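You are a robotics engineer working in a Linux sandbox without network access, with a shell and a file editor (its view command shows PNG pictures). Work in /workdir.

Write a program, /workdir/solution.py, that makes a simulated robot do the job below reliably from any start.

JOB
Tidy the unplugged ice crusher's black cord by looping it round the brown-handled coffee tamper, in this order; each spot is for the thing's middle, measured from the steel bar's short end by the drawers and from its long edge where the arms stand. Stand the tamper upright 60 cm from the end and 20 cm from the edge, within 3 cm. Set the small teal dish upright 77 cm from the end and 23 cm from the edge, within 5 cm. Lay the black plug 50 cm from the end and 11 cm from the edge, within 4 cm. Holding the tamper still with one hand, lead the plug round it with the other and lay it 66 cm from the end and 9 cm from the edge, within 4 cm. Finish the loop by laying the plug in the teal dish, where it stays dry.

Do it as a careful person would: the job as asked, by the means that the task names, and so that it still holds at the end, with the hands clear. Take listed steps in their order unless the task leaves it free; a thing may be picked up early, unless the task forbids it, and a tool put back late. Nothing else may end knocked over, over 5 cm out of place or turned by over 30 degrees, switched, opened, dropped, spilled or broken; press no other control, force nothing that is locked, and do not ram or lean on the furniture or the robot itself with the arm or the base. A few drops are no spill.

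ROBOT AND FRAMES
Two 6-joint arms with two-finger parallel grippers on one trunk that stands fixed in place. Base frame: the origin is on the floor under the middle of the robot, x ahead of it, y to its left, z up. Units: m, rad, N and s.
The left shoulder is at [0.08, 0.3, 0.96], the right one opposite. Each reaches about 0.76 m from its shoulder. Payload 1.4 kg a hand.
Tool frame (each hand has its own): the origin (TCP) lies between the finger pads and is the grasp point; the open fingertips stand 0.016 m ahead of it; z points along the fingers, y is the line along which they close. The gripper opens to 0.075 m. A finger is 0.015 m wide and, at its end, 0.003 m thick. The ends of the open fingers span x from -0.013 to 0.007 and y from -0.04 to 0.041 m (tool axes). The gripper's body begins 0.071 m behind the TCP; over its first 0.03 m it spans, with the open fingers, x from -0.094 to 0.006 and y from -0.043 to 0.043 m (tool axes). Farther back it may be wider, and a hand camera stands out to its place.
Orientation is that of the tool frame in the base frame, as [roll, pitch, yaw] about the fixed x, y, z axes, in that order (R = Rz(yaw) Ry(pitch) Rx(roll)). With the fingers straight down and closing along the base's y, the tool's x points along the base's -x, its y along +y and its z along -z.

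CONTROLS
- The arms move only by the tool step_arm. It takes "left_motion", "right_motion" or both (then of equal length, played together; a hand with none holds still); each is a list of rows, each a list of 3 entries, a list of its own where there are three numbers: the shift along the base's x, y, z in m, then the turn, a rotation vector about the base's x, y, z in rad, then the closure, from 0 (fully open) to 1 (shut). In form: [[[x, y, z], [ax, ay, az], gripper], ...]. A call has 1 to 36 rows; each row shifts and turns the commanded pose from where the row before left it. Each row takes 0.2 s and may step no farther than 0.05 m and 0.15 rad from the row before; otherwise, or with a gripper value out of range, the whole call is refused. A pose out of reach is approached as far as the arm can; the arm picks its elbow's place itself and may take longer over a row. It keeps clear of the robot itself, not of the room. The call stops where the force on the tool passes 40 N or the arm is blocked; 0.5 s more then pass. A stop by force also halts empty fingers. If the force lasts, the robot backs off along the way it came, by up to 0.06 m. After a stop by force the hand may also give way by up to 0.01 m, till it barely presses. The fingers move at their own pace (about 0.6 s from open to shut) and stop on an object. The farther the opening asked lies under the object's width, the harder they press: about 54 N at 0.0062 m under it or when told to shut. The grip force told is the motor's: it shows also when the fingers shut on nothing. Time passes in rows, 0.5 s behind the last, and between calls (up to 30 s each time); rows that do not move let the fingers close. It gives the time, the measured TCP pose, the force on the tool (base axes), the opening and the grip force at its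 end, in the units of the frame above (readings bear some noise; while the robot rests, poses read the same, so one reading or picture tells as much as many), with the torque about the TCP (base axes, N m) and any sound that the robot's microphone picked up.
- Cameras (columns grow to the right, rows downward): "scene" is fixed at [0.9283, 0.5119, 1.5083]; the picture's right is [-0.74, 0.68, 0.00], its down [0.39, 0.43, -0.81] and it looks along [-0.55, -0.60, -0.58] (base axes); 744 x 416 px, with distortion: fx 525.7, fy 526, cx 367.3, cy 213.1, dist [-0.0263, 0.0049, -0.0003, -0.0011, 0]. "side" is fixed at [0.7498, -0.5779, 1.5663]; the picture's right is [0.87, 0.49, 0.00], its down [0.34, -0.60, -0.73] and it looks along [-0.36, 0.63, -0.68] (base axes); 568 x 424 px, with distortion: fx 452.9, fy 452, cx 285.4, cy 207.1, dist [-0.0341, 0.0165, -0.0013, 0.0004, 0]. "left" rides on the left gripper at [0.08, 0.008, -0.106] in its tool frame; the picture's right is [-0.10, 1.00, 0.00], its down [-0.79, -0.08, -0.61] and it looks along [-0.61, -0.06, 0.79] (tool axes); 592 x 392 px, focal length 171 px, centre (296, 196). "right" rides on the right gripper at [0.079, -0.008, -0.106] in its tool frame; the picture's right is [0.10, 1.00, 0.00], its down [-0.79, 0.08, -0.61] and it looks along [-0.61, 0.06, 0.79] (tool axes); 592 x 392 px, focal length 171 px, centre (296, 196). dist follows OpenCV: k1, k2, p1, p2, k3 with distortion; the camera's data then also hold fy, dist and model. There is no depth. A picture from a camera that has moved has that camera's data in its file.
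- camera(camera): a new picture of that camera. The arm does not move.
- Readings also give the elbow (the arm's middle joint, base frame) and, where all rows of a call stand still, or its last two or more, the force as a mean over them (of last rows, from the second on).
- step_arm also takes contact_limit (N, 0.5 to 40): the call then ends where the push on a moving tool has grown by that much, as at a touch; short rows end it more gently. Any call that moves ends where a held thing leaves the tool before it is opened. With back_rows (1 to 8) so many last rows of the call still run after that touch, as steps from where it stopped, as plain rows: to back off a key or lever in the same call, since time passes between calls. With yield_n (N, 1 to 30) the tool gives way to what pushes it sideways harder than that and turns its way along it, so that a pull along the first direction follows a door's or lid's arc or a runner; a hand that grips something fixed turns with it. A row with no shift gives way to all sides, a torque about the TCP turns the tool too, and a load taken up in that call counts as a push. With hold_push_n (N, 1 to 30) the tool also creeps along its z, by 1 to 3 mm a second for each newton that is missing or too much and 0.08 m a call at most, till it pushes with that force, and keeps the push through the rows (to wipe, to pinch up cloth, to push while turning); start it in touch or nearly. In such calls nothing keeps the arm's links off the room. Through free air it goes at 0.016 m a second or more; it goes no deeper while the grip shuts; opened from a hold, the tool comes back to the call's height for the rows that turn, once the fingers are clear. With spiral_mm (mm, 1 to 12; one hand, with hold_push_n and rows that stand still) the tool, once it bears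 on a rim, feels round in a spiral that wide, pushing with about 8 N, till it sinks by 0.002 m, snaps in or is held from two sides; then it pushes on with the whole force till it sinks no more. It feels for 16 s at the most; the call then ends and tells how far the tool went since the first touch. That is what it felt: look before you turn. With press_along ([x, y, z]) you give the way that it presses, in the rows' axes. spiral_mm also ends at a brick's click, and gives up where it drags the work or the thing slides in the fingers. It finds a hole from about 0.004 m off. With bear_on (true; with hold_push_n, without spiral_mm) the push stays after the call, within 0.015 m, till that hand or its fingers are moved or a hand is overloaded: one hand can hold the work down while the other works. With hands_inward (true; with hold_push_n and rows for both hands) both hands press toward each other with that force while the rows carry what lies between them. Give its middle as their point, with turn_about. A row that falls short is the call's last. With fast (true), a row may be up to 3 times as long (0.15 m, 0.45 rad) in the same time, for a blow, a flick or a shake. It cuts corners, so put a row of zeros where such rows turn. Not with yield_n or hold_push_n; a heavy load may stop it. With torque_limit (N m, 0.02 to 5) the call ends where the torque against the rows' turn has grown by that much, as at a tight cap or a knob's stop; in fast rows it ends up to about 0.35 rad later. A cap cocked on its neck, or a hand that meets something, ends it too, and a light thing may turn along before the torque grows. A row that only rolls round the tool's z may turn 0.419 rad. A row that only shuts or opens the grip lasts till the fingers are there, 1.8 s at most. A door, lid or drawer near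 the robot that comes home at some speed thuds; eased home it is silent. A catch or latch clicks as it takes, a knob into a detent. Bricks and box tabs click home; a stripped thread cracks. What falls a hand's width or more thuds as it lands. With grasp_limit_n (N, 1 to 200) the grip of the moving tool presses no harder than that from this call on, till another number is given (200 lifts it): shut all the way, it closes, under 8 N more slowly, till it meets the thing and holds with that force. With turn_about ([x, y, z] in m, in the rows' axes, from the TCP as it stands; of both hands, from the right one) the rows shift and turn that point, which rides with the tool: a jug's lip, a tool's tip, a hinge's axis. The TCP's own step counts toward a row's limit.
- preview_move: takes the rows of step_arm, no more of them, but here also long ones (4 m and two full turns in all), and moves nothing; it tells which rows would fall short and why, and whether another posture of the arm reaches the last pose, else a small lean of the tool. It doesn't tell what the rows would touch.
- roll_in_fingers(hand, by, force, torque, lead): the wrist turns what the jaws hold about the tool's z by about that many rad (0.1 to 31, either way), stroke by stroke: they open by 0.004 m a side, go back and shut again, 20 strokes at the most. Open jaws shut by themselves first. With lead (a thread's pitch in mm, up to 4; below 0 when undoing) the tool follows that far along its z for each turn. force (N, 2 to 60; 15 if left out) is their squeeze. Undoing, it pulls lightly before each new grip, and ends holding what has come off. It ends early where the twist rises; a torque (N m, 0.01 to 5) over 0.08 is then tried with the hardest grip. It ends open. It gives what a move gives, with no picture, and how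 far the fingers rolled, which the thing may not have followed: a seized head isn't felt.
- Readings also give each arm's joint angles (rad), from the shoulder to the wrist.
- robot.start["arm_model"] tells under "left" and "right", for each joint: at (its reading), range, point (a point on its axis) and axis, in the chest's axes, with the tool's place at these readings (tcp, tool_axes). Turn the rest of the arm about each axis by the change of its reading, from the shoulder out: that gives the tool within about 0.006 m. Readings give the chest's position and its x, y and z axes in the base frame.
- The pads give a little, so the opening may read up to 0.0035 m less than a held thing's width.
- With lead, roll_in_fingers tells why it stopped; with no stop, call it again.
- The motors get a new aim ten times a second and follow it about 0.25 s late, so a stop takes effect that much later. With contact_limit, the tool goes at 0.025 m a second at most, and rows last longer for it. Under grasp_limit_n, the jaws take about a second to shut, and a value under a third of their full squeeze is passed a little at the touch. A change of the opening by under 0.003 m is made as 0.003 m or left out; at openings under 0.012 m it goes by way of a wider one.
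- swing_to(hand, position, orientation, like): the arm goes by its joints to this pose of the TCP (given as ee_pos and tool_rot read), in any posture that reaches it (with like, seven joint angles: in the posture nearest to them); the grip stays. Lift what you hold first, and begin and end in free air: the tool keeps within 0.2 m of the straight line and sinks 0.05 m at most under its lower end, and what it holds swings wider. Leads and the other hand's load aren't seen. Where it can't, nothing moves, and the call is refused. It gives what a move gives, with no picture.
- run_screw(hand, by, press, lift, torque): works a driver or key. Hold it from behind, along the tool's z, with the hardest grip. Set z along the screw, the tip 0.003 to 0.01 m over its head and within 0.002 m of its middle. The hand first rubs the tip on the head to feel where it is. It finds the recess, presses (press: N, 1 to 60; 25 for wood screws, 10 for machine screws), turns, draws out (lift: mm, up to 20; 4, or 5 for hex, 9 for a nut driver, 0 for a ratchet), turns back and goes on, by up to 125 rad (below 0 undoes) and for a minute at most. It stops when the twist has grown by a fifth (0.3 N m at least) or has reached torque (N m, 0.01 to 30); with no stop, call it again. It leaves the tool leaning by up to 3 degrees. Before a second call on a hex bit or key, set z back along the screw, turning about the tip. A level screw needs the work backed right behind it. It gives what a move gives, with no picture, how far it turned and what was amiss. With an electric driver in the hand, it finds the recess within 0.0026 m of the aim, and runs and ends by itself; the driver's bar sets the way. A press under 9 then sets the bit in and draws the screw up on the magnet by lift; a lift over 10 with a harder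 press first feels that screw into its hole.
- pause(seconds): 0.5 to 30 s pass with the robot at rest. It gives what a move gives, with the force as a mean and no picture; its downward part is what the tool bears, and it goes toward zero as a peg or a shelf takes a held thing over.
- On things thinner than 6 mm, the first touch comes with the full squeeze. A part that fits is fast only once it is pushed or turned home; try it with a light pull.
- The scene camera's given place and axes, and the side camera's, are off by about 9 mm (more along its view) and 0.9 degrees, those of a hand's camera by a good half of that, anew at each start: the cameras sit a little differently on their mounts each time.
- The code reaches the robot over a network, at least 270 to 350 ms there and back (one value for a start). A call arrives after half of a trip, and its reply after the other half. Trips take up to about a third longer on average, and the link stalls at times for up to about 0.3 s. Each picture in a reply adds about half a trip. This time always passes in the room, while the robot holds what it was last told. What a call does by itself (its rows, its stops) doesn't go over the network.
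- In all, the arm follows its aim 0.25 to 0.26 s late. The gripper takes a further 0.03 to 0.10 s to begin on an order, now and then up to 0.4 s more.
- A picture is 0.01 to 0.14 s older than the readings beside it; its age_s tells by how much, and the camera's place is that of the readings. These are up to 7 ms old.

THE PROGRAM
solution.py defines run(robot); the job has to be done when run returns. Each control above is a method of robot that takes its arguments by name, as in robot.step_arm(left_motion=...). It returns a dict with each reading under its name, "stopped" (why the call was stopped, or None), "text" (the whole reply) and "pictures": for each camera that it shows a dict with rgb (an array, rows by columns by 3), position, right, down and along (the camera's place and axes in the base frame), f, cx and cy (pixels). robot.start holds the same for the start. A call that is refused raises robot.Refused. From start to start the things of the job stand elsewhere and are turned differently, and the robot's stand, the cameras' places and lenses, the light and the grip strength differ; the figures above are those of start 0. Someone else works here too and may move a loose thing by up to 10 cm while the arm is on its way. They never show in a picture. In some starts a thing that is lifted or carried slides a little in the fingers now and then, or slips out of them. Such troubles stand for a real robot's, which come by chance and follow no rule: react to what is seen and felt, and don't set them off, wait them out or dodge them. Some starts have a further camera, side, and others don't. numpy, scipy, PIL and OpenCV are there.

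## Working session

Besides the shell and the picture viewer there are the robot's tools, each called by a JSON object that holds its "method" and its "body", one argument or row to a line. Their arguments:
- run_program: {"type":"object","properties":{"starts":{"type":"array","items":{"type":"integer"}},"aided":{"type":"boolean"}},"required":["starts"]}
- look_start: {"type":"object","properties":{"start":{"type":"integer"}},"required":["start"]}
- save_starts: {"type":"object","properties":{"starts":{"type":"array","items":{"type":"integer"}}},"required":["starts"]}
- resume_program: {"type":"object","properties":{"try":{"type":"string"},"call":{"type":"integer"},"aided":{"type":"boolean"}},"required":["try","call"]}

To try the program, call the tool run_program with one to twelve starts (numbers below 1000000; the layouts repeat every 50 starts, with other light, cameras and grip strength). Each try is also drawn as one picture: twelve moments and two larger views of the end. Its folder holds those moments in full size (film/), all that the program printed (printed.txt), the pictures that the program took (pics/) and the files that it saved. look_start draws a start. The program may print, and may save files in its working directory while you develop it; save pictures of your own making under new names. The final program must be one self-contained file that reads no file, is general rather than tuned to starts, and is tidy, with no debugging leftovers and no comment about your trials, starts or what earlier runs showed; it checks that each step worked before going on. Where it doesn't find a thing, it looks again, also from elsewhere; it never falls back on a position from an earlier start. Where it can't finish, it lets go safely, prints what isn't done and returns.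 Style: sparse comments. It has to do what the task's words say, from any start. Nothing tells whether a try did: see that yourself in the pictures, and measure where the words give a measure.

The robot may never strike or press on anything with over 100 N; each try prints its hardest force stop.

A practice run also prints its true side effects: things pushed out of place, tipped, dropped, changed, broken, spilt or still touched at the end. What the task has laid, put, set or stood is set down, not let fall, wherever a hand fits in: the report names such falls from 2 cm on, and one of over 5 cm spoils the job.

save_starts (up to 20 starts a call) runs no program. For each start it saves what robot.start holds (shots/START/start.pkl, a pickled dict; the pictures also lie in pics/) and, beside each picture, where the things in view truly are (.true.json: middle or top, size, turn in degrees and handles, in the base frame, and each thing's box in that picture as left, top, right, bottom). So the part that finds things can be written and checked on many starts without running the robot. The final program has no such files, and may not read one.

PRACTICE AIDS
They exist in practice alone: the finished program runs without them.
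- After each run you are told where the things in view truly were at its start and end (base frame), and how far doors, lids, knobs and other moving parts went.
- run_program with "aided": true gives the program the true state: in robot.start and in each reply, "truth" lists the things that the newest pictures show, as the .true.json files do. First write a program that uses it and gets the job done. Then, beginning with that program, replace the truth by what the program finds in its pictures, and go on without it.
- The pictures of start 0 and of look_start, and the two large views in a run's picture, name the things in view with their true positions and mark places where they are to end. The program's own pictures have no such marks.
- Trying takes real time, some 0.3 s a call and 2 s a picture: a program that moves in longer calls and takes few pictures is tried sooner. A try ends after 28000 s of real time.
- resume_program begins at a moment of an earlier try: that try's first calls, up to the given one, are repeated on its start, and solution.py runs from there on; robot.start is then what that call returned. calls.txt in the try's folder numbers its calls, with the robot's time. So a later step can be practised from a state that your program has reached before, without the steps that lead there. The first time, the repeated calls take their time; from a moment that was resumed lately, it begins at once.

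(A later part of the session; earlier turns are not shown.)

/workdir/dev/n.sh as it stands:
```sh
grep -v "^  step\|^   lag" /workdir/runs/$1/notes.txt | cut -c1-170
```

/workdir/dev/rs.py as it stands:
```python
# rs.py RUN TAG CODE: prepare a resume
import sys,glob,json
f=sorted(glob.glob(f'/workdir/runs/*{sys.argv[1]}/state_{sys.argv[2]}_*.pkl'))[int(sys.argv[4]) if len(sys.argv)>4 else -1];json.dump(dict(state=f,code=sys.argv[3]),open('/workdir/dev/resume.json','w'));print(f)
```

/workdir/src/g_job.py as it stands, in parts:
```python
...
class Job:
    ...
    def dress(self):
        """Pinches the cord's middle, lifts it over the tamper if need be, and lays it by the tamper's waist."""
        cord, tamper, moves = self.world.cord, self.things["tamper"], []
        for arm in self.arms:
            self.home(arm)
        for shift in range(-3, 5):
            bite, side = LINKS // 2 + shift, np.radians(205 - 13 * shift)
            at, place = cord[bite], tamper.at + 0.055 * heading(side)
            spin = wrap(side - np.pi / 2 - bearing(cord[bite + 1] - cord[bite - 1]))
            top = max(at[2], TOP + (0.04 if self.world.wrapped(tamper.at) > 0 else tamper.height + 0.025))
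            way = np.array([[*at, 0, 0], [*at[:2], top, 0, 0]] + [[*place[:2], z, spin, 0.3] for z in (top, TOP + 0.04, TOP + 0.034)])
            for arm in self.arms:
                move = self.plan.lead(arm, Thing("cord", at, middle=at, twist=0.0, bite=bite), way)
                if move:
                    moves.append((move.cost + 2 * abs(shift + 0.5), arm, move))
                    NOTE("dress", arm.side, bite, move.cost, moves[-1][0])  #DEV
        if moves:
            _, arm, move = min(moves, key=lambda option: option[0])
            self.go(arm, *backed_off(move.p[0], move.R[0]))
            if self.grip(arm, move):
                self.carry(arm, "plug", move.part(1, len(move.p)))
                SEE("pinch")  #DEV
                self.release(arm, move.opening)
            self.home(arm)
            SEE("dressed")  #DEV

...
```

```bash
cd /workdir; sh dev/n.sh 050_start262 | grep -v "^twists\|^saw" | cut -c1-120 | head -60; S=420 python3 dev/sc.py "050_start262:S5 pinch,S5 dressed"; cp view/m.png view/m1.png; S=420 R=.2 python3 dev/zc.py 050_start262:13-19; python3 -c "
import cv2,numpy as np
a=cv2.imread('/workdir/view/m1.png');b=cv2.imread('/workdir/view/m.png');w=max(a.shape[1],b.shape[1])
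cv2.imwrite('/workdir/view/m.png',np.vstack([np.pad(x,((0,0),(0,w-x.shape[1]),(0,0))) for x in(a,b)]))"
```

```text
rim 0.484 inside 0.795 support 0.242
S5 true [233 783  28] tamper [203 607] dish [225 789]
loop support 0.39
wrap -114.0 0.03
dress right 17 8.403 9.403
dress right 18 7.081 10.081
dress right 19 4.976 9.976
dress left 20 6.323 13.323
dress right 20 3.189 10.189
dress left 21 5.659 14.659
dress right 21 2.802 11.802
rim 0.407 inside 1.285 support 0.356
S5 true [217 774  26] tamper [203 607] dish [213 766]
loop support 0.35
loop support 0.334
```

View /workdir/view/m.png

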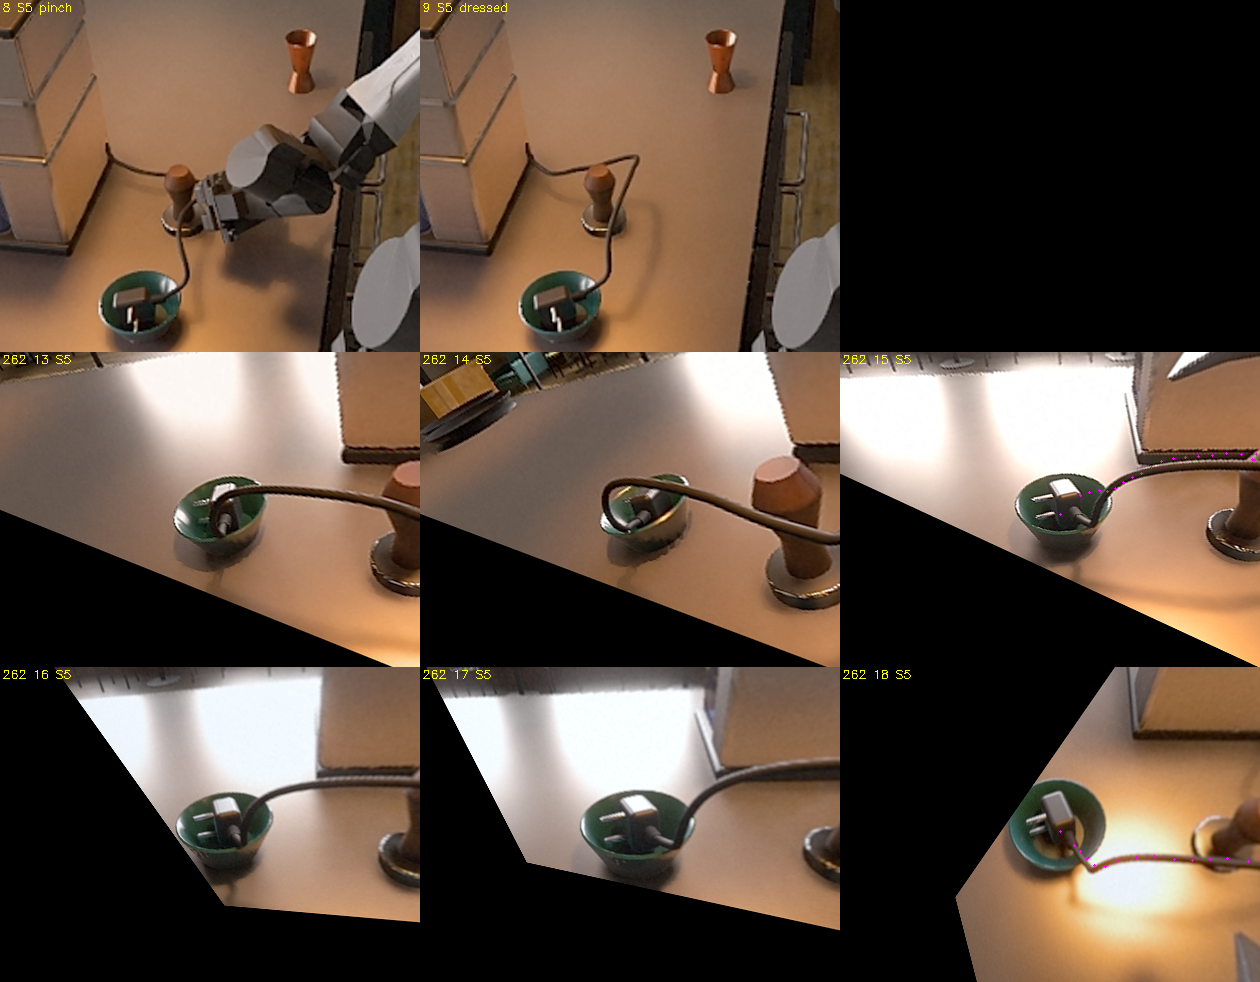

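```bash
cd /workdir; sed -i 's/np.radians(205 - 13 \* shift)/np.radians(192 - 13 * shift)/' src/g_job.py; sh build.sh; python3 dev/rs.py 047_start266 S5 "job.finish_loop();job.stand_clear()" 1
```

```text
/workdir/runs/047_start266/state_S5_335.pkl
```

{"method": "resume_program", "body": {
  "try": "runs/047_start266",
  "call": 335,
  "aided": true
}}

```text
start 266: the program ran to its end; ended at 782 s after 49 calls; force stops 0; side effects: none; picture: runs/051_start266/film.png
truly, at the start (base frame, m): coffee tamper middle [0.504, 0.114, 0.944], turned -2.0 degrees; steel bar top top [0.78, 0.4, 0.9], turned -90.0 degrees; olive dish middle [0.586, 0.256, 0.918], turned 60.0 degrees; ice crusher plug middle [0.634, -0.315, 0.921], turned 115.0 degrees; copper jigger middle [0.5, -0.45, 0.943], turned 90.0 degrees; juice carton middle [0.512, 0.278, 0.596], turned -89.0 degrees; juice carton middle [0.515, 0.188, 0.596], turned -92.0 degrees; ice maker flap middle [0.391, 0.615, 0.671], turned to -0.0 degrees (shut 0.0, open 95.0); spoon drawer middle [0.623, -0.45, 0.722], slid to 0.0 (shut 0.0, open 0.46); ice crusher cord middle [0.699, -0.23, 0.962]; juice carton middle [0.512, 0.071, 0.596], turned -93.0 degrees
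truly, at the end (base frame, m): coffee tamper middle [0.606, -0.155, 0.944], turned 2.0 degrees; steel bar top top [0.78, 0.4, 0.9], turned -90.0 degrees; olive dish middle [0.623, 0.014, 0.918], turned 32.0 degrees; ice crusher plug middle [0.611, 0.015, 0.933], turned -14.0 degrees; copper jigger middle [0.5, -0.45, 0.943], turned 90.0 degrees; ice crusher cord middle [0.596, -0.134, 0.95]; lid middle [0.512, 0.278, 0.711], turned -89.0 degrees
truly, parts that move: ice maker flap turns from 0 (shut) to 95 (open) degrees: -0 at the start, -0 to -0 on the way, -0 at the end; spoon drawer slides from 0 (shut) to 460 (open) mm: 0 at the start, 0 to 0 on the way, 0 at the end; ice crusher hopper drawer slides from 0 (shut) to 170 (open) mm: 0 at the start, 0 to 0 on the way, 0 at the end; napkin drawer slides from 0 (shut) to 460 (open) mm: 0 at the start, 0 to 0 on the way, 0 at the end
loop right 101 134 -113 78
S5 true [206 758  33] tamper [201 588] dish [218 757]
```

```bash
cd /workdir; sh dev/n.sh 051_start266 | grep -v "^twists\|^saw" | cut -c1-120 | head -60; S=420 python3 dev/sc.py "051_start266:S5 pinch,S5 dressed"; cp view/m.png view/m1.png; S=420 R=.25 python3 dev/zc.py 051_start266:13-19; cat > dev/st.py <<'E'
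import cv2,numpy as np
a=cv2.imread('/workdir/view/m1.png');b=cv2.imread('/workdir/view/m.png');w=max(a.shape[1],b.shape[1])
cv2.imwrite('/workdir/view/m.png',np.vstack([np.pad(x,((0,0),(0,w-x.shape[1]),(0,0))) for x in(a,b)]))
E
python3 dev/st.py
```

```text
rim 0.579 inside 0.837 support 0.332
S5 true [222 762  27] tamper [201 588] dish [221 768]
loop support 0.376
wrap -113.0 0.014
dress right 15 9.013 12.013
dress right 16 6.213 7.213
dress right 17 4.437 5.437
dress left 18 3.95 6.95
dress right 18 3.814 6.814
dress left 19 4.651 9.651
dress right 19 3.517 8.517
dress left 20 6.929 13.929
dress right 20 2.672 9.672
dress left 21 7.18 16.18
dress right 21 3.021 12.021
rim 0.903 inside 1.064 support 0.287
S5 true [206 758  33] tamper [201 588] dish [218 757]
loop support 0.333
loop support 0.215
```

View /workdir/view/m.png

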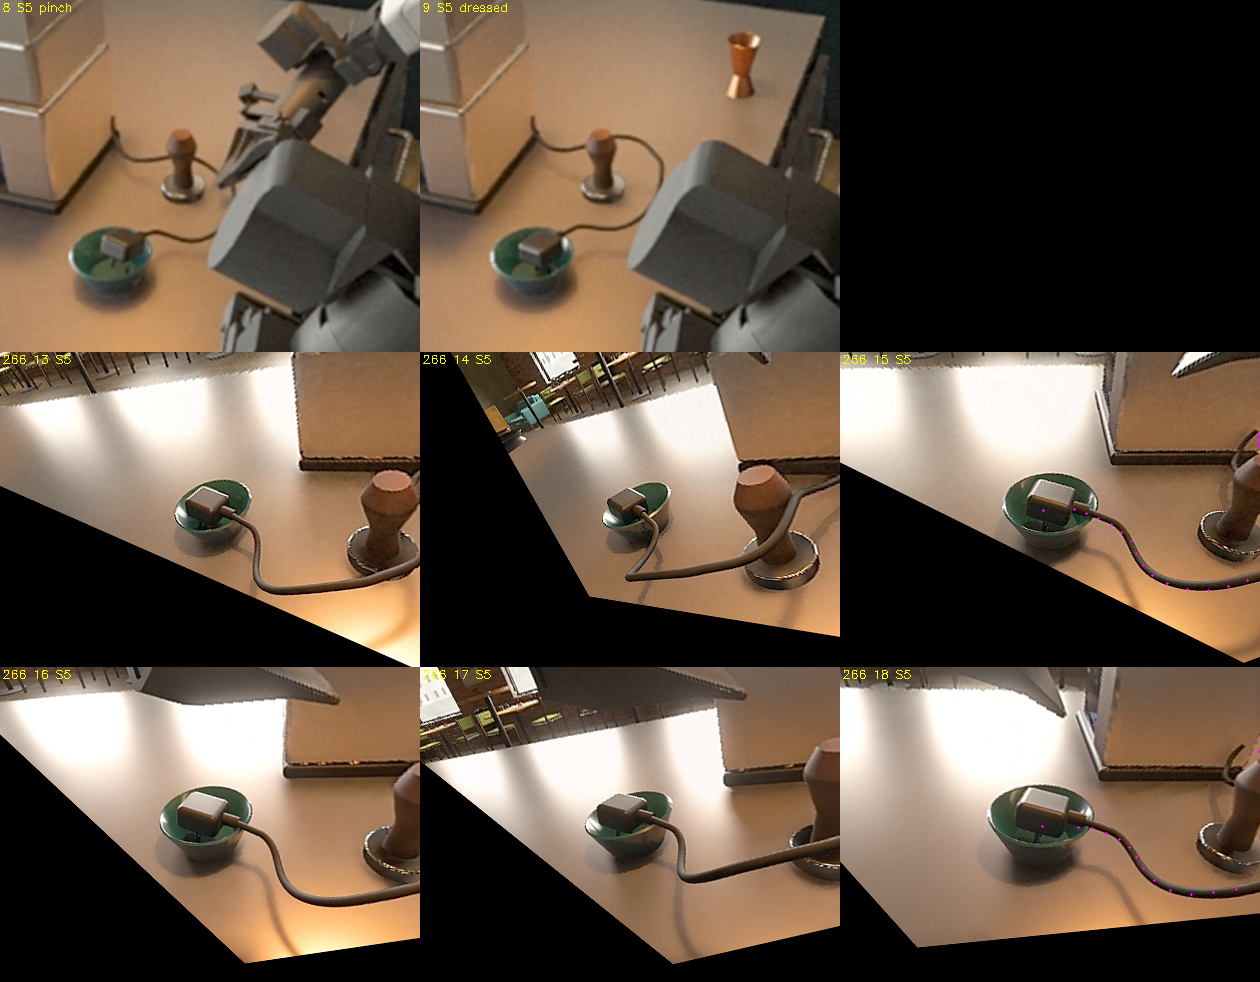

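```bash
cd /workdir; grep -n "^def " src/f_eyes.py; awk '/^def darker/,/^SURE/' src/f_eyes.py | head -130; grep -H "loop support" runs/04[6-9]*/notes.txt runs/05*/notes.txt | awk '{print $1,$3}' | sed 's/runs.//;s/.notes.txt:loop//' | tr '\n' ';'
```

```text
5:def lathe(*profile):
25:def around(at, radius, step):
30:def bar_edge(view, edges, starts, along):
38:def find_crusher(views, places):
69:def sighted(view, at, across, deep, count):
77:def redness(view, points):
82:def find_round(view, name, places, step):
153:def blobs(view, edges, centres):
163:def rough_poses(view, edges, centre, floor):
174:def find_plug(views, places, lip, twist):
228:def darker(view, points, along):
240:def trace_cord(views, plug, anchor):
270:def borne_out(views, course):
279:def filled(view, dish):
def darker(view, points, along):
    """How much these points look like a dark cord that runs this way, from about 0 to 1."""
    across = np.cross(along, unit(points - view.origin))
    pixels = view.project(points)
    aside = view.project(points + 0.0065 * unit(across)) - pixels
    aside *= np.maximum(2.6 / np.maximum(np.linalg.norm(aside, axis=-1, keepdims=True), 0.1), 1)
    middle, *sides = view.sample(view.shade[..., 1], np.array([pixels, pixels + aside, pixels - aside]))
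    depth, clear = np.minimum(*sides) - middle, view.sample(view.clear, pixels)
    seen = np.maximum(depth / (np.abs(depth) + 0.1), -0.2) * np.minimum(1.4 * np.linalg.norm(across, axis=-1), 1)
    return clear * seen + (1 - clear) * 0.25


def trace_cord(views, plug, anchor):
    """The cord's likeliest course from the crusher to the plug's middle."""
    step, bends = CORD / LINKS, grid([-0.55, -0.33, -0.15, 0, 0.15, 0.33, 0.55], [-0.3, 0, 0.3])
    ways = -pointing(*np.radians(grid(np.arange(0, 360, 8), np.arange(0, 125, 12)).T))[..., 2]
    points, scores = plug + RELIEF * ways, np.zeros(len(ways))
    history = [(np.zeros(len(ways), int), points)]
    for left in step * np.arange(LINKS)[::-1]:
        side = unit(np.cross(UP, ways + 1e-6))
        turned = unit(ways[:, None] + bends @ np.stack([side, np.cross(ways, side)], 1))
        turned[..., 2] = np.maximum(turned[..., 2], np.minimum(TOP + 0.0035 - points[:, 2:], 0) / step)
        came, turned = np.repeat(np.arange(len(ways)), len(bends)), unit(turned.reshape(-1, 3))
        ends = points[came] + step * turned
        gains = np.mean([darker(view, ends - share * step * turned, turned) for view in views for share in (0, 0.5)], 0)
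        gains = np.minimum(gains, np.where((ends[:, 0] > anchor[0] - 0.012) & (np.abs(ends[:, 1] - anchor[1] - 0.07) < 0.09), 0.2, 1))
        scores = scores[came] + gains - 1.0 * ((turned - ways[came]) ** 2).sum(1) - 2 * np.minimum(ends[:, 2] - TOP, 0.08)
        last = min(left, 0.03)
        short = np.linalg.norm(anchor - [last, 0, 0] - ends, axis=1) - (left - last)
        promise = scores - 120 * np.maximum(short - 0.012, 0) + 2 * turned[:, 0] * (left < 0.02)
        order = np.argsort(-promise)[:12000]
        cells = np.round(np.c_[ends[order] / [0.004, 0.004, 0.008], 3 * turned[order]]) @ (211.0 ** np.arange(6))
        order = order[np.sort(np.unique(cells, return_index=True)[1])[:2000]]
        points, ways, scores = ends[order], turned[order], scores[order]
        history.append((came[order], points))
    k, course = 0, []
    for came, points in reversed(history):
        course.append(points[k])
        k = came[k]
    return np.array(course + [plug])


def borne_out(views, course):
    """How well the pictures show the weakest third of a course."""
    points, shifts = course[:-1], grid(*[np.linspace(-0.004, 0.004, 5)] * 2)
    along = unit(np.gradient(points, axis=0))
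    doubled_back = ((distance.cdist(points, points) < 0.01) & (along @ along.T < -0.7)).any(1)
    seen = [darker(view, points + (shifts @ view.axes[:2])[:, None], along) * ~doubled_back for view in views]
    return np.sort(ndimage.uniform_filter1d(seen, 7).max(1).mean(0))[:LINKS // 3 + 1].mean()


def filled(view, dish):
    """How much the dish's middle is darker than its wall and of another colour."""
    ring = heading(np.radians(np.arange(0, 360, 10)))
    middle, wall, top = (view.sample(view.shade, view.project(points + 0.03 * UP))
                         for points in (around(dish, 0.026, 0.002), dish + 0.033 * ring, dish + 0.063 * ring))
    limit = 0.45 * np.percentile(wall[:, 0] - wall[:, 1], 30) + 0.55 * np.median(top[:, 0] - top[:, 1])
    return np.median(wall[:, 1]) - np.percentile(middle[:, 1], 8) + np.mean(middle[:, 0] - middle[:, 1] > limit)


# The scores from which a fit counts.
SURE = {"tamper": 0.25, "dish": 0.22, "jigger": 0.3, "plug": 0.3, "crusher": 0.12, "cord": 0.39, "loop": 0.35, "overhang": 0.55}
047_start262 0.399;047_start262 0.397;047_start262 0.396;047_start266 0.369;047_start266 0.367;047_start266 0.415;047_start279 0.393;047_start281 0.439;048_start262 0.411;048_start262 0.45;048_start262 0.401;048_start262 0.393;050_start262 0.39;050_start262 0.35;050_start262 0.334;051_start266 0.376;051_start266 0.333;051_start266 0.215;
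```

```bash
cd /workdir; sed -i 's/"loop": 0.35/"loop": 0.32/' src/f_eyes.py; sh build.sh; cat build.sh
```

```text
cat src/a_head.py dev/devlog.py src/b_world.py src/c_arm.py src/d_plan.py src/e_view.py src/f_eyes.py src/g_job.py dev/devtail.py > solution.py
```

{"method": "run_program", "body": {
  "starts": [255,305,304,346,329,303,327,312],
  "aided": true
}}

```text
start 255: the program ran to its end; ended at 1286 s after 708 calls; force stops 0; side effects: none; picture: runs/052_start255/film.png
truly, at the start (base frame, m): coffee tamper middle [0.507, 0.002, 0.944], turned -143.0 degrees; steel bar top top [0.78, 0.45, 0.9], turned -90.0 degrees; olive dish middle [0.657, 0.281, 0.918], turned 51.0 degrees; ice crusher plug middle [0.652, -0.191, 0.919], turned 9.0 degrees; copper jigger middle [0.5, -0.4, 0.943], turned 90.0 degrees; ice crusher cord middle [0.63, -0.201, 0.923]; juice carton middle [0.512, 0.328, 0.596], turned -89.0 degrees; spoon drawer middle [0.623, -0.4, 0.722], slid to 0.0 (shut 0.0, open 0.46); ice maker flap middle [0.391, 0.665, 0.671], turned to -0.0 degrees (shut 0.0, open 95.0)
truly, at the end (base frame, m): coffee tamper middle [0.601, -0.089, 0.944], turned -155.0 degrees; steel bar top top [0.78, 0.45, 0.9], turned -90.0 degrees; olive dish middle [0.62, 0.092, 0.918], turned 47.0 degrees; ice crusher plug middle [0.627, 0.083, 0.927], turned -25.0 degrees; copper jigger middle [0.5, -0.4, 0.943], turned 90.0 degrees; ice crusher cord middle [0.599, -0.075, 0.93]; lid middle [0.512, 0.328, 0.711], turned -89.0 degrees; lid middle [0.515, 0.238, 0.711], turned -92.0 degrees
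truly, parts that move: spoon drawer slides from 0 (shut) to 460 (open) mm: 0 at the start, 0 to 0 on the way, 0 at the end; ice maker flap turns from 0 (shut) to 95 (open) degrees: -0 at the start, -0 to -0 on the way, -0 at the end; ice crusher hopper drawer slides from 0 (shut) to 170 (open) mm: 0 at the start, 0 to 0 on the way, 0 at the end
start [252 496] th 274 true [247 502  19]
hand0 [119 684] th 130 true [112 691  19]
hand1 [ 49 732] th 14 true [ 46 739  18]
bend [ 47 601] th -35 true [ 43 608  16]
Stopped: the plug could not be laid on its second spot
start [109 499] th -46 true [101 506  16]
missed S5 0.0
arch [199 616] 46
loop right 8 50 244 30
S3 [ 85 504] th -34 true [ 83 509  16]
S4 [108 657] th -94 true [100 661  18]
S5 [224 784] th -110 true [222 776  27] tamper [196 604] dish [215 785]

start 305: the program ran to its end; ended at 1160 s after 512 calls; force stops 0; side effects: none; picture: runs/052_start305/film.png
truly, at the start (base frame, m): coffee tamper middle [0.507, 0.002, 0.944], turned -143.0 degrees; steel bar top top [0.78, 0.45, 0.9], turned -90.0 degrees; olive dish middle [0.657, 0.281, 0.918], turned 51.0 degrees; ice crusher plug middle [0.652, -0.191, 0.919], turned 9.0 degrees; copper jigger middle [0.5, -0.4, 0.943], turned 90.0 degrees; ice crusher cord middle [0.63, -0.201, 0.923]; juice carton middle [0.512, 0.328, 0.596], turned -89.0 degrees; juice carton middle [0.515, 0.238, 0.596], turned -92.0 degrees; spoon drawer middle [0.623, -0.4, 0.722], slid to 0.0 (shut 0.0, open 0.46); juice carton middle [0.512, 0.121, 0.596], turned -93.0 degrees; bar spoon middle [0.661, -0.37, 0.689], turned -97.0 degrees; ice maker flap middle [0.391, 0.665, 0.671], turned to -0.0 degrees (shut 0.0, open 95.0)
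truly, at the end (base frame, m): coffee tamper middle [0.603, -0.092, 0.944], turned -143.0 degrees; steel bar top top [0.78, 0.45, 0.9], turned -90.0 degrees; olive dish middle [0.635, 0.087, 0.918], turned 45.0 degrees; ice crusher plug middle [0.644, 0.089, 0.935], turned 122.0 degrees; copper jigger middle [0.5, -0.4, 0.943], turned 90.0 degrees; ice crusher cord middle [0.603, -0.067, 0.964]; lid middle [0.512, 0.328, 0.711], turned -89.0 degrees
truly, parts that move: spoon drawer slides from 0 (shut) to 460 (open) mm: 0 at the start, 0 to 0 on the way, 0 at the end; ice maker flap turns from 0 (shut) to 95 (open) degrees: -0 at the start, -0 to -0 on the way, -0 at the end; ice crusher hopper drawer slides from 0 (shut) to 170 (open) mm: 0 at the start, 0 to 0 on the way, 0 at the end
start [253 497] th 278 true [247 502  19]
hand0 [189 505] th 242 true [184 512  16]
hand1 [ 66 520] th 156 true [ 61 530  19]
hand2 [102 723] th -133 true [ 96 731  20]
carry d pose is now the measured one
hand3 [ 98 714] th -123 true [ 90 716  21]
bend [ 95 562] th -85 true [ 91 567  23]
arch [226 620] 130
loop right 102 123 -114 74
loop left 89 99 248 65
loop left 107 122 -112 74
arch [201 621] 132
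loop left 75 93 252 64
Not done: the plug lies in the dish, but the cord does not stay low round the tamper
S3 [113 489] th -71 true [108 496  23]
S4 [ 90 658] th -70 true [105 663  23]
S5 true [239 782  35] tamper [198 601] dish [230 780]

start 304: the program ran to its end; ended at 1118 s after 497 calls; force stops 0; side effects: none; picture: runs/052_start304/film.png
truly, at the start (base frame, m): coffee tamper middle [0.46, 0.002, 0.944], turned 57.0 degrees; steel bar top top [0.78, 0.4, 0.9], turned -90.0 degrees; olive dish middle [0.466, 0.233, 0.918], turned 33.0 degrees; ice crusher plug middle [0.698, -0.321, 0.919], turned 42.0 degrees; copper jigger middle [0.5, -0.45, 0.943], turned 90.0 degrees; juice carton middle [0.512, 0.278, 0.596], turned -89.0 degrees; juice carton middle [0.515, 0.188, 0.596], turned -92.0 degrees; spoon drawer middle [0.623, -0.45, 0.722], slid to 0.0 (shut 0.0, open 0.46); ice maker flap middle [0.391, 0.615, 0.671], turned to -0.0 degrees (shut 0.0, open 95.0); ice crusher cord middle [0.702, -0.291, 0.951]; juice carton middle [0.512, 0.071, 0.596], turned -93.0 degrees
truly, at the end (base frame, m): coffee tamper middle [0.611, -0.144, 0.944], turned 17.0 degrees; steel bar top top [0.78, 0.4, 0.9], turned -90.0 degrees; olive dish middle [0.628, 0.021, 0.918], turned 25.0 degrees; ice crusher plug middle [0.629, 0.033, 0.925], turned -143.0 degrees; copper jigger middle [0.5, -0.45, 0.943], turned 90.0 degrees; ice crusher cord middle [0.6, -0.12, 0.963]; lid middle [0.512, 0.278, 0.711], turned -89.0 degrees
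truly, parts that move: spoon drawer slides from 0 (shut) to 460 (open) mm: 0 at the start, 0 to 0 on the way, 0 at the end; ice maker flap turns from 0 (shut) to 95 (open) degrees: -0 at the start, -0 to -0 on the way, -0 at the end; ice crusher hopper drawer slides from 0 (shut) to 170 (open) mm: 0 at the start, 0 to 0 on the way, 0 at the end
Stopped: the plug was not found
start [303 418] th -46 true [293 422  19]
hand0 [ 83 736] th -108 true [ 79 745  18]
hand1 [ 66 739] th -98 true [ 60 738  18]
bend [ 89 555] th -81 true [ 87 561  18]
Stopped: the plug could not be laid on its first spot
start [273 580] th -76 true [ 79 654  18]
arch [209 606] 126
loop right 101 103 239 73
arch [194 629] 136
loop right 87 94 240 71
loop left 90 98 245 71
loop right 11 70 242 63
S3 [116 484] th -72 true [116 491  18]
S4 [ 82 652] th -96 true [ 79 654  18]
S5 true [224 776  25] tamper [206 599] dish [223 764]

start 346: the program ran to its end; ended at 1732 s after 682 calls; force stops 0; side effects: none; picture: runs/052_start346/film.png
truly, at the start (base frame, m): coffee tamper middle [0.457, -0.013, 0.944], turned -147.0 degrees; steel bar top top [0.78, 0.5, 0.9], turned -90.0 degrees; olive dish middle [0.465, 0.239, 0.918], turned 66.0 degrees; ice crusher plug middle [0.617, -0.135, 0.921], turned 73.0 degrees; copper jigger middle [0.5, -0.35, 0.943], turned 90.0 degrees; spoon drawer middle [0.623, -0.35, 0.722], slid to 0.0 (shut 0.0, open 0.46); juice carton middle [0.515, 0.288, 0.596], turned -92.0 degrees; juice carton middle [0.512, 0.378, 0.596], turned -89.0 degrees; juice carton middle [0.512, 0.171, 0.596], turned -93.0 degrees; ice crusher cord middle [0.657, -0.147, 0.952]; juice cupboard door middle [0.41, 0.189, 0.474], turned to 0.0 degrees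 (shut 0.0, open 105.0)
truly, at the end (base frame, m): coffee tamper middle [0.607, -0.04, 0.944], turned -139.0 degrees; steel bar top top [0.78, 0.5, 0.9], turned -90.0 degrees; olive dish middle [0.637, 0.146, 0.918], turned 75.0 degrees; ice crusher plug middle [0.647, 0.138, 0.934], turned 129.0 degrees; copper jigger middle [0.5, -0.35, 0.943], turned 90.0 degrees; lid middle [0.515, 0.288, 0.711], turned -92.0 degrees
truly, parts that move: spoon drawer slides from 0 (shut) to 460 (open) mm: 0 at the start, 0 to 0 on the way, 0 at the end; juice cupboard door turns from 0 (shut) to 105 (open) degrees: 0 at the start, 0 to 0 on the way, 0 at the end; ice crusher hopper drawer slides from 0 (shut) to 170 (open) mm: 0 at the start, 0 to 0 on the way, 0 at the end; ice crusher switch turns from 0 (shut) to 44 (open) degrees: -0 at the start, -0 to -0 on the way, -0 at the end
start [213 505] th 342 true [212 508  21]
carry fell short
hand0 [ 69 572] th 305 true [ 69 577  18]
carry fell short
hand1 [ 72 538] th 372 true [ 73 541  18]
hand2 [131 535] th 188 true [132 537  19]
carry fell short
hand3 [111 502] th 184 true [110 503  19]
carry fell short
hand4 [117 481] th 176 true [118 485  18]
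carry fell short
hand5 [114 470] th 194 true [114 472  19]
carry fell short
hand6 [118 454] th 137 true [116 456  18]
Stopped: the cord could not be unwound
start [491 829] th 134 true [116 456  18]
hand0 [491 829] th 134 true [116 456  18]
hand1 [491 829] th 134 true [116 456  18]
hand2 [491 829] th 134 true [116 456  18]
hand3 [491 829] th 134 true [116 456  18]
hand4 [491 829] th 134 true [116 456  18]
hand5 [491 829] th 134 true [116 456  18]
hand6 [491 829] th 134 true [116 456  18]
Stopped: the cord could not be unwound
start [117 453] th 138 true [116 456  18]
hand0 [ 82 758] th 7 true [ 82 762  18]
bend [ 76 601] th -45 true [ 77 605  19]
missed S4 0.0
missed S5 0.0
arch [202 610] 48
loop right 32 64 245 45
S3 [108 520] th -60 true [110 527  22]
S4 [ 92 659] th -79 true [ 92 672  22]
S5 [231 769] th -107 true [242 781  34] tamper [202 603] dish [232 789]

start 329: the program ran to its end; ended at 692 s after 356 calls; force stops 0; side effects: none; picture: runs/052_start329/film.png
truly, at the start (base frame, m): coffee tamper middle [0.456, -0.019, 0.944], turned -100.0 degrees; steel bar top top [0.73, 0.45, 0.9], turned -90.0 degrees; olive dish middle [0.618, 0.289, 0.918], turned 30.0 degrees; ice crusher plug middle [0.6, -0.316, 0.921], turned 123.0 degrees; copper jigger middle [0.45, -0.4, 0.943], turned 90.0 degrees; teaspoon middle [0.442, -0.275, 0.692], turned -78.0 degrees; spoon drawer middle [0.573, -0.4, 0.722], slid to 0.0 (shut 0.0, open 0.46); ice crusher cord middle [0.657, -0.192, 0.962]; juice carton middle [0.462, 0.121, 0.596], turned -93.0 degrees; ice maker flap middle [0.341, 0.665, 0.671], turned to -0.0 degrees (shut 0.0, open 95.0); juice cupboard door middle [0.36, 0.139, 0.474], turned to 0.0 degrees (shut 0.0, open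 105.0)
truly, at the end (base frame, m): coffee tamper middle [0.559, -0.092, 0.944], turned -101.0 degrees; steel bar top top [0.73, 0.45, 0.9], turned -90.0 degrees; olive dish middle [0.584, 0.096, 0.918], turned 9.0 degrees; ice crusher plug middle [0.58, 0.092, 0.927], turned -66.0 degrees; copper jigger middle [0.45, -0.4, 0.943], turned 90.0 degrees; ice crusher cord middle [0.55, -0.06, 0.954]; teaspoon middle [0.442, -0.275, 0.692], turned -78.0 degrees
truly, parts that move: spoon drawer slides from 0 (shut) to 460 (open) mm: 0 at the start, 0 to 0 on the way, 0 at the end; ice maker flap turns from 0 (shut) to 95 (open) degrees: -0 at the start, -0 to -0 on the way, -0 at the end; juice cupboard door turns from 0 (shut) to 105 (open) degrees: 0 at the start, 0 to 0 on the way, 0 at the end; ice crusher hopper drawer slides from 0 (shut) to 170 (open) mm: 0 at the start, 0 to 0 on the way, 0 at the end; ice crusher switch turns from 0 (shut) to 44 (open) degrees: -0 at the start, -0 to -0 on the way, -0 at the end
start [243 374] th 34 true [245 377  21]
hand0 [112 714] th -73 true [106 718  19]
bend [ 95 578] th -78 true [ 92 582  21]
arch [228 624] 108
loop right 105 121 -115 74
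loop right 35 71 -115 55
missed S5 0.0011
loop right 27 77 -114 54
missed S5 0.0008
loop right 35 74 -116 54
Not done: the plug lies in the dish, but the cord does not stay low round the tamper
S3 [110 482] th -36 true [108 487  21]
S4 [ 88 667] th -97 true [ 91 668  19]
S5 true [225 785  27] tamper [204 601] dish [229 789]

start 303: the program ran to its end; ended at 985 s after 373 calls; force stops 0; side effects: none; picture: runs/052_start303/film.png
truly, at the start (base frame, m): coffee tamper middle [0.522, 0.104, 0.944], turned -60.0 degrees; steel bar top top [0.78, 0.5, 0.9], turned -90.0 degrees; olive dish middle [0.646, 0.31, 0.918], turned 173.0 degrees; ice crusher plug middle [0.616, -0.18, 0.919], turned 54.0 degrees; copper jigger middle [0.5, -0.35, 0.943], turned 90.0 degrees; spoon drawer middle [0.623, -0.35, 0.722], slid to 0.0 (shut 0.0, open 0.46); juice carton middle [0.515, 0.288, 0.596], turned -92.0 degrees; ice crusher cord middle [0.646, -0.174, 0.93]; juice carton middle [0.512, 0.378, 0.596], turned -89.0 degrees; juice carton middle [0.512, 0.171, 0.596], turned -93.0 degrees; juice cupboard door middle [0.41, 0.189, 0.474], turned to 0.0 degrees (shut 0.0, open 105.0)
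truly, at the end (base frame, m): coffee tamper middle [0.509, 0.303, 0.944], turned -60.0 degrees; steel bar top top [0.78, 0.5, 0.9], turned -90.0 degrees; olive dish middle [0.646, 0.31, 0.918], turned 173.0 degrees; ice crusher plug middle [0.558, -0.136, 0.919], turned 57.0 degrees; copper jigger middle [0.5, -0.35, 0.943], turned 90.0 degrees; ice crusher cord middle [0.61, -0.151, 0.943]; lid middle [0.512, 0.378, 0.711], turned -89.0 degrees; lid middle [0.515, 0.288, 0.711], turned -92.0 degrees
truly, parts that move: spoon drawer slides from 0 (shut) to 460 (open) mm: 0 at the start, 0 to 0 on the way, 0 at the end; juice cupboard door turns from 0 (shut) to 105 (open) degrees: 0 at the start, 0 to 0 on the way, 0 at the end; ice crusher hopper drawer slides from 0 (shut) to 170 (open) mm: 0 at the start, 0 to 0 on the way, 0 at the end; ice crusher switch turns from 0 (shut) to 44 (open) degrees: -0 at the start, -0 to -0 on the way, -0 at the end
Stopped: the plug was not found
start [217 456] th -38 true [211 463  19]
carry lost its hold
hand0 [171 477] th 350 true [172 483  19]
hand1 [199 451] th 214 true [162 517  18]
Stopped: the plug is not to be seen where it can be taken
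start [167 510] th 339 true [168 514  18]
hand0 [160 510] th 323 true [162 516  18]
hand1 [163 502] th 326 true [165 510  18]
hand2 [163 496] th 324 true [166 505  18]
hand3 [167 493] th -30 true [170 498  18]
carry fell short
hand4 [153 506] th 336 true [153 516  21]
hand5 [154 494] th 323 true [155 502  19]
hand6 [151 501] th 328 true [153 507  19]
Stopped: the cord could not be unwound
Not done: stand the tamper; set the dish; lay the plug on its first spot; lead it round the tamper; lay it in the dish

start 327: the program ran to its end; ended at 634 s after 339 calls; force stops 0; side effects: none; picture: runs/052_start327/film.png
truly, at the start (base frame, m): coffee tamper middle [0.447, -0.037, 0.944], turned -113.0 degrees; steel bar top top [0.73, 0.4, 0.9], turned -90.0 degrees; olive dish middle [0.488, 0.249, 0.918], turned -150.0 degrees; ice crusher plug middle [0.663, -0.346, 0.919], turned 46.0 degrees; copper jigger middle [0.45, -0.45, 0.943], turned 90.0 degrees; ice crusher cord middle [0.639, -0.324, 0.917]; juice carton middle [0.462, 0.278, 0.596], turned -89.0 degrees; spoon drawer middle [0.573, -0.45, 0.722], slid to 0.0 (shut 0.0, open 0.46); juice carton middle [0.465, 0.188, 0.596], turned -92.0 degrees; ice maker flap middle [0.341, 0.615, 0.671], turned to -0.0 degrees (shut 0.0, open 95.0); juice carton middle [0.462, 0.071, 0.596], turned -93.0 degrees
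truly, at the end (base frame, m): coffee tamper middle [0.553, -0.14, 0.944], turned -129.0 degrees; steel bar top top [0.73, 0.4, 0.9], turned -90.0 degrees; olive dish middle [0.578, 0.033, 0.918], turned -150.0 degrees; ice crusher plug middle [0.573, 0.022, 0.934], turned -29.0 degrees; copper jigger middle [0.45, -0.45, 0.943], turned 90.0 degrees; ice crusher cord middle [0.566, -0.145, 0.933]; teaspoon middle [0.442, -0.325, 0.692], turned -78.0 degrees
truly, parts that move: spoon drawer slides from 0 (shut) to 460 (open) mm: 0 at the start, 0 to 0 on the way, 0 at the end; ice maker flap turns from 0 (shut) to 95 (open) degrees: -0 at the start, -0 to -0 on the way, -0 at the end; ice crusher hopper drawer slides from 0 (shut) to 170 (open) mm: 0 at the start, 0 to 0 on the way, 0 at the end; napkin drawer slides from 0 (shut) to 460 (open) mm: 0 at the start, 0 to 0 on the way, 0 at the end
start [309 398] th 318 true [308 397  19]
hand0 [150 484] th 255 true [147 489  19]
hand1 [143 491] th 268 true [142 496  19]
hand2 [100 511] th 189 true [ 98 512  19]
hand3 [ 55 747] th -6 true [ 54 747  19]
bend [ 87 593] th -76 true [ 85 594  19]
arch [221 604] 54
loop right 40 46 246 33
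S3 [114 494] th -45 true [112 494  19]
S4 [ 87 666] th -74 true [ 82 664  19]
S5 [226 774] th -102 true [218 765  34] tamper [198 603] dish [223 776]

start 312: the program ran to its end; ended at 544 s after 285 calls; force stops 0; side effects: none; picture: runs/052_start312/film.png
truly, at the start (base frame, m): coffee tamper middle [0.49, -0.011, 0.944], turned -141.0 degrees; steel bar top top [0.78, 0.45, 0.9], turned -90.0 degrees; olive dish middle [0.618, 0.172, 0.918], turned -47.0 degrees; ice crusher plug middle [0.659, -0.305, 0.919], turned 83.0 degrees; copper jigger middle [0.5, -0.4, 0.943], turned 90.0 degrees; juice carton middle [0.512, 0.328, 0.596], turned -89.0 degrees; spoon drawer middle [0.623, -0.4, 0.722], slid to 0.0 (shut 0.0, open 0.46); juice carton middle [0.515, 0.238, 0.596], turned -92.0 degrees; ice crusher cord middle [0.703, -0.234, 0.953]; ice maker flap middle [0.391, 0.665, 0.671], turned to -0.0 degrees (shut 0.0, open 95.0)
truly, at the end (base frame, m): coffee tamper middle [0.605, -0.088, 0.944], turned -141.0 degrees; steel bar top top [0.78, 0.45, 0.9], turned -90.0 degrees; olive dish middle [0.629, 0.068, 0.918], turned -85.0 degrees; ice crusher plug middle [0.629, 0.077, 0.924], turned -99.0 degrees; copper jigger middle [0.5, -0.4, 0.943], turned 90.0 degrees; ice crusher cord middle [0.607, -0.06, 0.968]; lid middle [0.515, 0.238, 0.711], turned -92.0 degrees
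truly, parts that move: spoon drawer slides from 0 (shut) to 460 (open) mm: 0 at the start, 0 to 0 on the way, 0 at the end; ice maker flap turns from 0 (shut) to 95 (open) degrees: -0 at the start, -0 to -0 on the way, -0 at the end; ice crusher hopper drawer slides from 0 (shut) to 170 (open) mm: 0 at the start, 0 to 0 on the way, 0 at the end; ice crusher switch turns from 0 (shut) to 44 (open) degrees: -0 at the start, -0 to -0 on the way, -0 at the end; napkin drawer slides from 0 (shut) to 460 (open) mm: 0 at the start, 0 to 0 on the way, 0 at the end
start [256 386] th -8 true [254 388  19]
hand0 [ 98 731] th -111 true [ 97 739  20]
bend [ 88 580] th -88 true [ 87 583  19]
arch [226 630] 156
loop right 110 135 -115 83
S3 [115 500] th -68 true [115 503  19]
S4 [ 94 662] th -96 true [ 96 667  19]
S5 true [224 770  24] tamper [200 605] dish [224 761]
```

```bash
cd /workdir; sh dev/n.sh 052_start303 | grep -v "^twists\|^bite\|way fails\|^lips" | cut -c1-100 | head -120
```

```text
edges err [1. 2.]
saw 3 tamper 0.48 [116 744] was None  err [ 1. -1.]
saw 3 dish 0.27 [239 950] was None  err [-1. -1.]
saw 3 jigger 0.66 [ 93 290] was None  err [-0. -1.]
== start call 8
saw 6 plug 0.29 [294 554] was None 89 err [85. 93.]
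saw 7 plug 0.33 [206 464] was None -34 err [-3.  3.]
cord 0.26 -260 plug -34
saw 7 plug 0.33 [206 464] was None -34 err [-3.  3.]
saw 8 plug 0.31 [210 460] was None -36 err [-0. -1.]
cord 0.19 468 plug -36
saw 8 plug 0.31 [210 460] was None -36 err [-0. -1.]
saw 9 plug 0.35 [211 464] was None -37 err [1. 3.]
cord 0.23 460 plug -37
saw 9 plug 0.35 [211 464] was None -37 err [1. 3.]
edges err [1. 5.]
saw 12 tamper 0.43 [117 740] was None  err [ 1. -2.]
saw 12 dish 0.32 [239 946] was None  err [-1. -2.]
saw 12 jigger 0.65 [ 93 288] was None  err [-1.  0.]
== start call 30
saw 15 plug 0.36 [216 458] was None -36 err [ 6. -0.]
cord 0.36 -252 plug -36
saw 15 plug 0.36 [216 458] was None -36 err [ 6. -0.]
saw 16 plug 0.42 [218 457] was [216 458] -28 err [ 8. -1.]
cord 0.26 -260 plug -28
saw 16 plug 0.42 [218 457] was None -28 err [ 8. -1.]
saw 17 plug 0.4 [217 457] was [218 457] -38 err [ 7. -1.]
cord 0.28 -252 plug -38
saw 17 plug 0.4 [217 457] was None -38 err [ 7. -1.]
saw 18 plug 0.39 [217 456] was [217 457] -38 err [ 7. -2.]
cord 0.32 -252 plug -38
saw 18 plug 0.39 [217 456] was None -38 err [ 7. -2.]
start [217 456] th -38 true [211 463  19]
== park call 45
plan tamper left 0.0 tilt 46.0 y [-0.375  0.927  0.   ]
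saw 20 tamper 0.47 [114 741] was [117 740]  err [-2. -1.]
saw 23 tamper 0.38 [102 939] was [100 941]  err [-1. -2.]
== hand0 call 63
plan plug right 0.569 tilt 48.0 y [0.498 0.859 0.117]
saw 24 plug 0.49 [209 463] was [217 456] -28 err [-0.  5.]
saw 27 plug 0.2 [132 564] was [122 555] -96 err [-39.  86.]
overhang 0.25 [0.015 0.276]
saw 28 plug 0.43 [180 477] was [122 555] -2 err [ 9. -1.]
saw 30 plug 0.35 [171 477] was [180 477] -10 err [ 0. -1.]
cord 0.6 356 plug -10
saw 30 plug 0.35 [171 477] was None -10 err [ 0. -1.]
hand0 [171 477] th 350 true [172 483  19]
== hand1 call 89
plan plug right 39.096 tilt 44.0 y [-0.654 -0.335 -0.679]
saw 32 plug 0.4 [177 488] was [171 477] 345 err [ 7. 10.]
saw 35 plug 0.25 [164 514] was [107 528] 299 err [3. 2.]
overhang 0.25 [0.015 0.216]
saw 36 plug 0.26 [149 511] was [107 528] 249 err [-11.  -1.]
overhang 0.25 [0.015 0.636]
saw 37 plug 0.33 [199 451] was [107 528] 214 err [ 38. -61.]
saw 39 plug 0.26 [160 514] was [199 451] 323 err [-1.  2.]
saw 40 plug 0.26 [160 512] was [199 451] 323 err [-1.  0.]
saw 41 plug 0.25 [161 512] was [199 451] 324 err [ 0. -0.]
saw 42 plug 0.27 [163 514] was [199 451] 322 err [2. 2.]
hand1 [199 451] th 214 true [162 517  18]
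== hand2 call 129
plan plug right 39.445 tilt 36.0 y [-0.562  0.81   0.164]
saw 44 plug 0.21 [199 466] was [199 451] 236 err [ 38. -46.]
overhang 0.25 [0.015 0.216]
saw 45 plug 0.26 [175 527] was [199 451] 205 err [ 8. 18.]
overhang 0.25 [0.015 0.216]
saw 46 plug 0.28 [192 453] was [199 451] 209 err [ 25. -56.]
overhang 0.25 [0.015 0.424]
saw 47 plug 0.23 [175 444] was [199 451] 214 err [  9. -65.]
overhang 0.063 [0.015 0.312]
saw 48 plug 0.23 [166 510] was [199 451] 334 err [-0.  1.]
overhang 0.247 [0.015 0.282]
saw 49 plug 0.23 [293 560] was [199 451] 82 err [126.  51.]
edges err [2. 5.]
saw 52 tamper 0.4 [102 941] was None  err [-1. -0.]
saw 52 dish 0.23 [240 948] was None  err [1. 0.]
saw 52 jigger 0.66 [ 93 289] was None  err [-0.  1.]
== start call 150
saw 55 plug 0.27 [265 933] was None -13 err [ 99. 424.]
saw 56 plug 0.25 [263 943] was None 68 err [ 96. 434.]
saw 57 plug 0.29 [167 506] was None -30 err [ 1. -3.]
saw 58 plug 0.31 [167 510] was None -21 err [0. 1.]
cord 0.59 324 plug -21
saw 58 plug 0.31 [167 510] was None -21 err [0. 1.]
start [167 510] th 339 true [168 514  18]
== park call 165
== hand0 call 165
plan plug right 36.818 tilt 36.0 y [-0.777 -0.366 -0.513]
saw 60 plug 0.32 [169 509] was [167 510] 331 err [ 2. -0.]
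saw 63 plug 0.35 [160 511] was [115 523] 325 err [-0.  0.]
saw 65 plug 0.39 [160 507] was [160 511] 323 err [-1. -4.]
cord 0.62 428 plug 323
saw 65 plug 0.39 [160 507] was None 323 err [-1. -4.]
saw 66 plug 0.37 [160 506] was [160 507] 324 err [ 0. -5.]
cord 0.26 428 plug 324
saw 66 plug 0.37 [160 506] was None 324 err [ 0. -5.]
saw 67 plug 0.34 [160 510] was [160 506] 323 err [-1. -1.]
cord 0.57 316 plug 323
saw 67 plug 0.34 [160 510] was None 323 err [-1. -1.]
hand0 [160 510] th 323 true [162 516  18]
== hand1 call 197
plan plug right 37.01 tilt 36.0 y [-0.888 -0.232 -0.398]
saw 69 plug 0.35 [154 502] was [160 510] 334 err [-7. -9.]
saw 72 plug 0.39 [162 506] was [115 520] 331 err [-1.  1.]
saw 74 plug 0.43 [164 501] was [162 506] 328 err [ 0. -4.]
cord 0.53 -292 plug 328
saw 74 plug 0.43 [164 501] was None 328 err [ 0. -4.]
saw 75 plug 0.41 [164 500] was [164 501] 329 err [ 1. -5.]
cord 0.25 436 plug 329
saw 75 plug 0.41 [164 500] was None 329 err [ 1. -5.]
saw 76 plug 0.35 [163 502] was [164 500] 326 err [-1. -3.]
cord 0.56 324 plug 326
saw 76 plug 0.35 [163 502] was None 326 err [-1. -3.]
hand1 [163 502] th 326 true [165 510  18]
== hand2 call 227
plan plug right 36.673 tilt 32.0 y [-0.84  -0.322 -0.437]
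saw 78 plug 0.34 [164 502] was [163 502] 331 err [ 1. -3.]
saw 81 plug 0.33 [160 501] was [111 523] 203 err [-4.  1.]
saw 83 plug 0.38 [165 496] was [160 501] 329 err [ 1. -4.]
cord 0.43 444 plug 329
```

```bash
cd /workdir; S=320 R=.16 python3 dev/zc.py 052_start303:5-9,14-34
```

```text
(no output)
```

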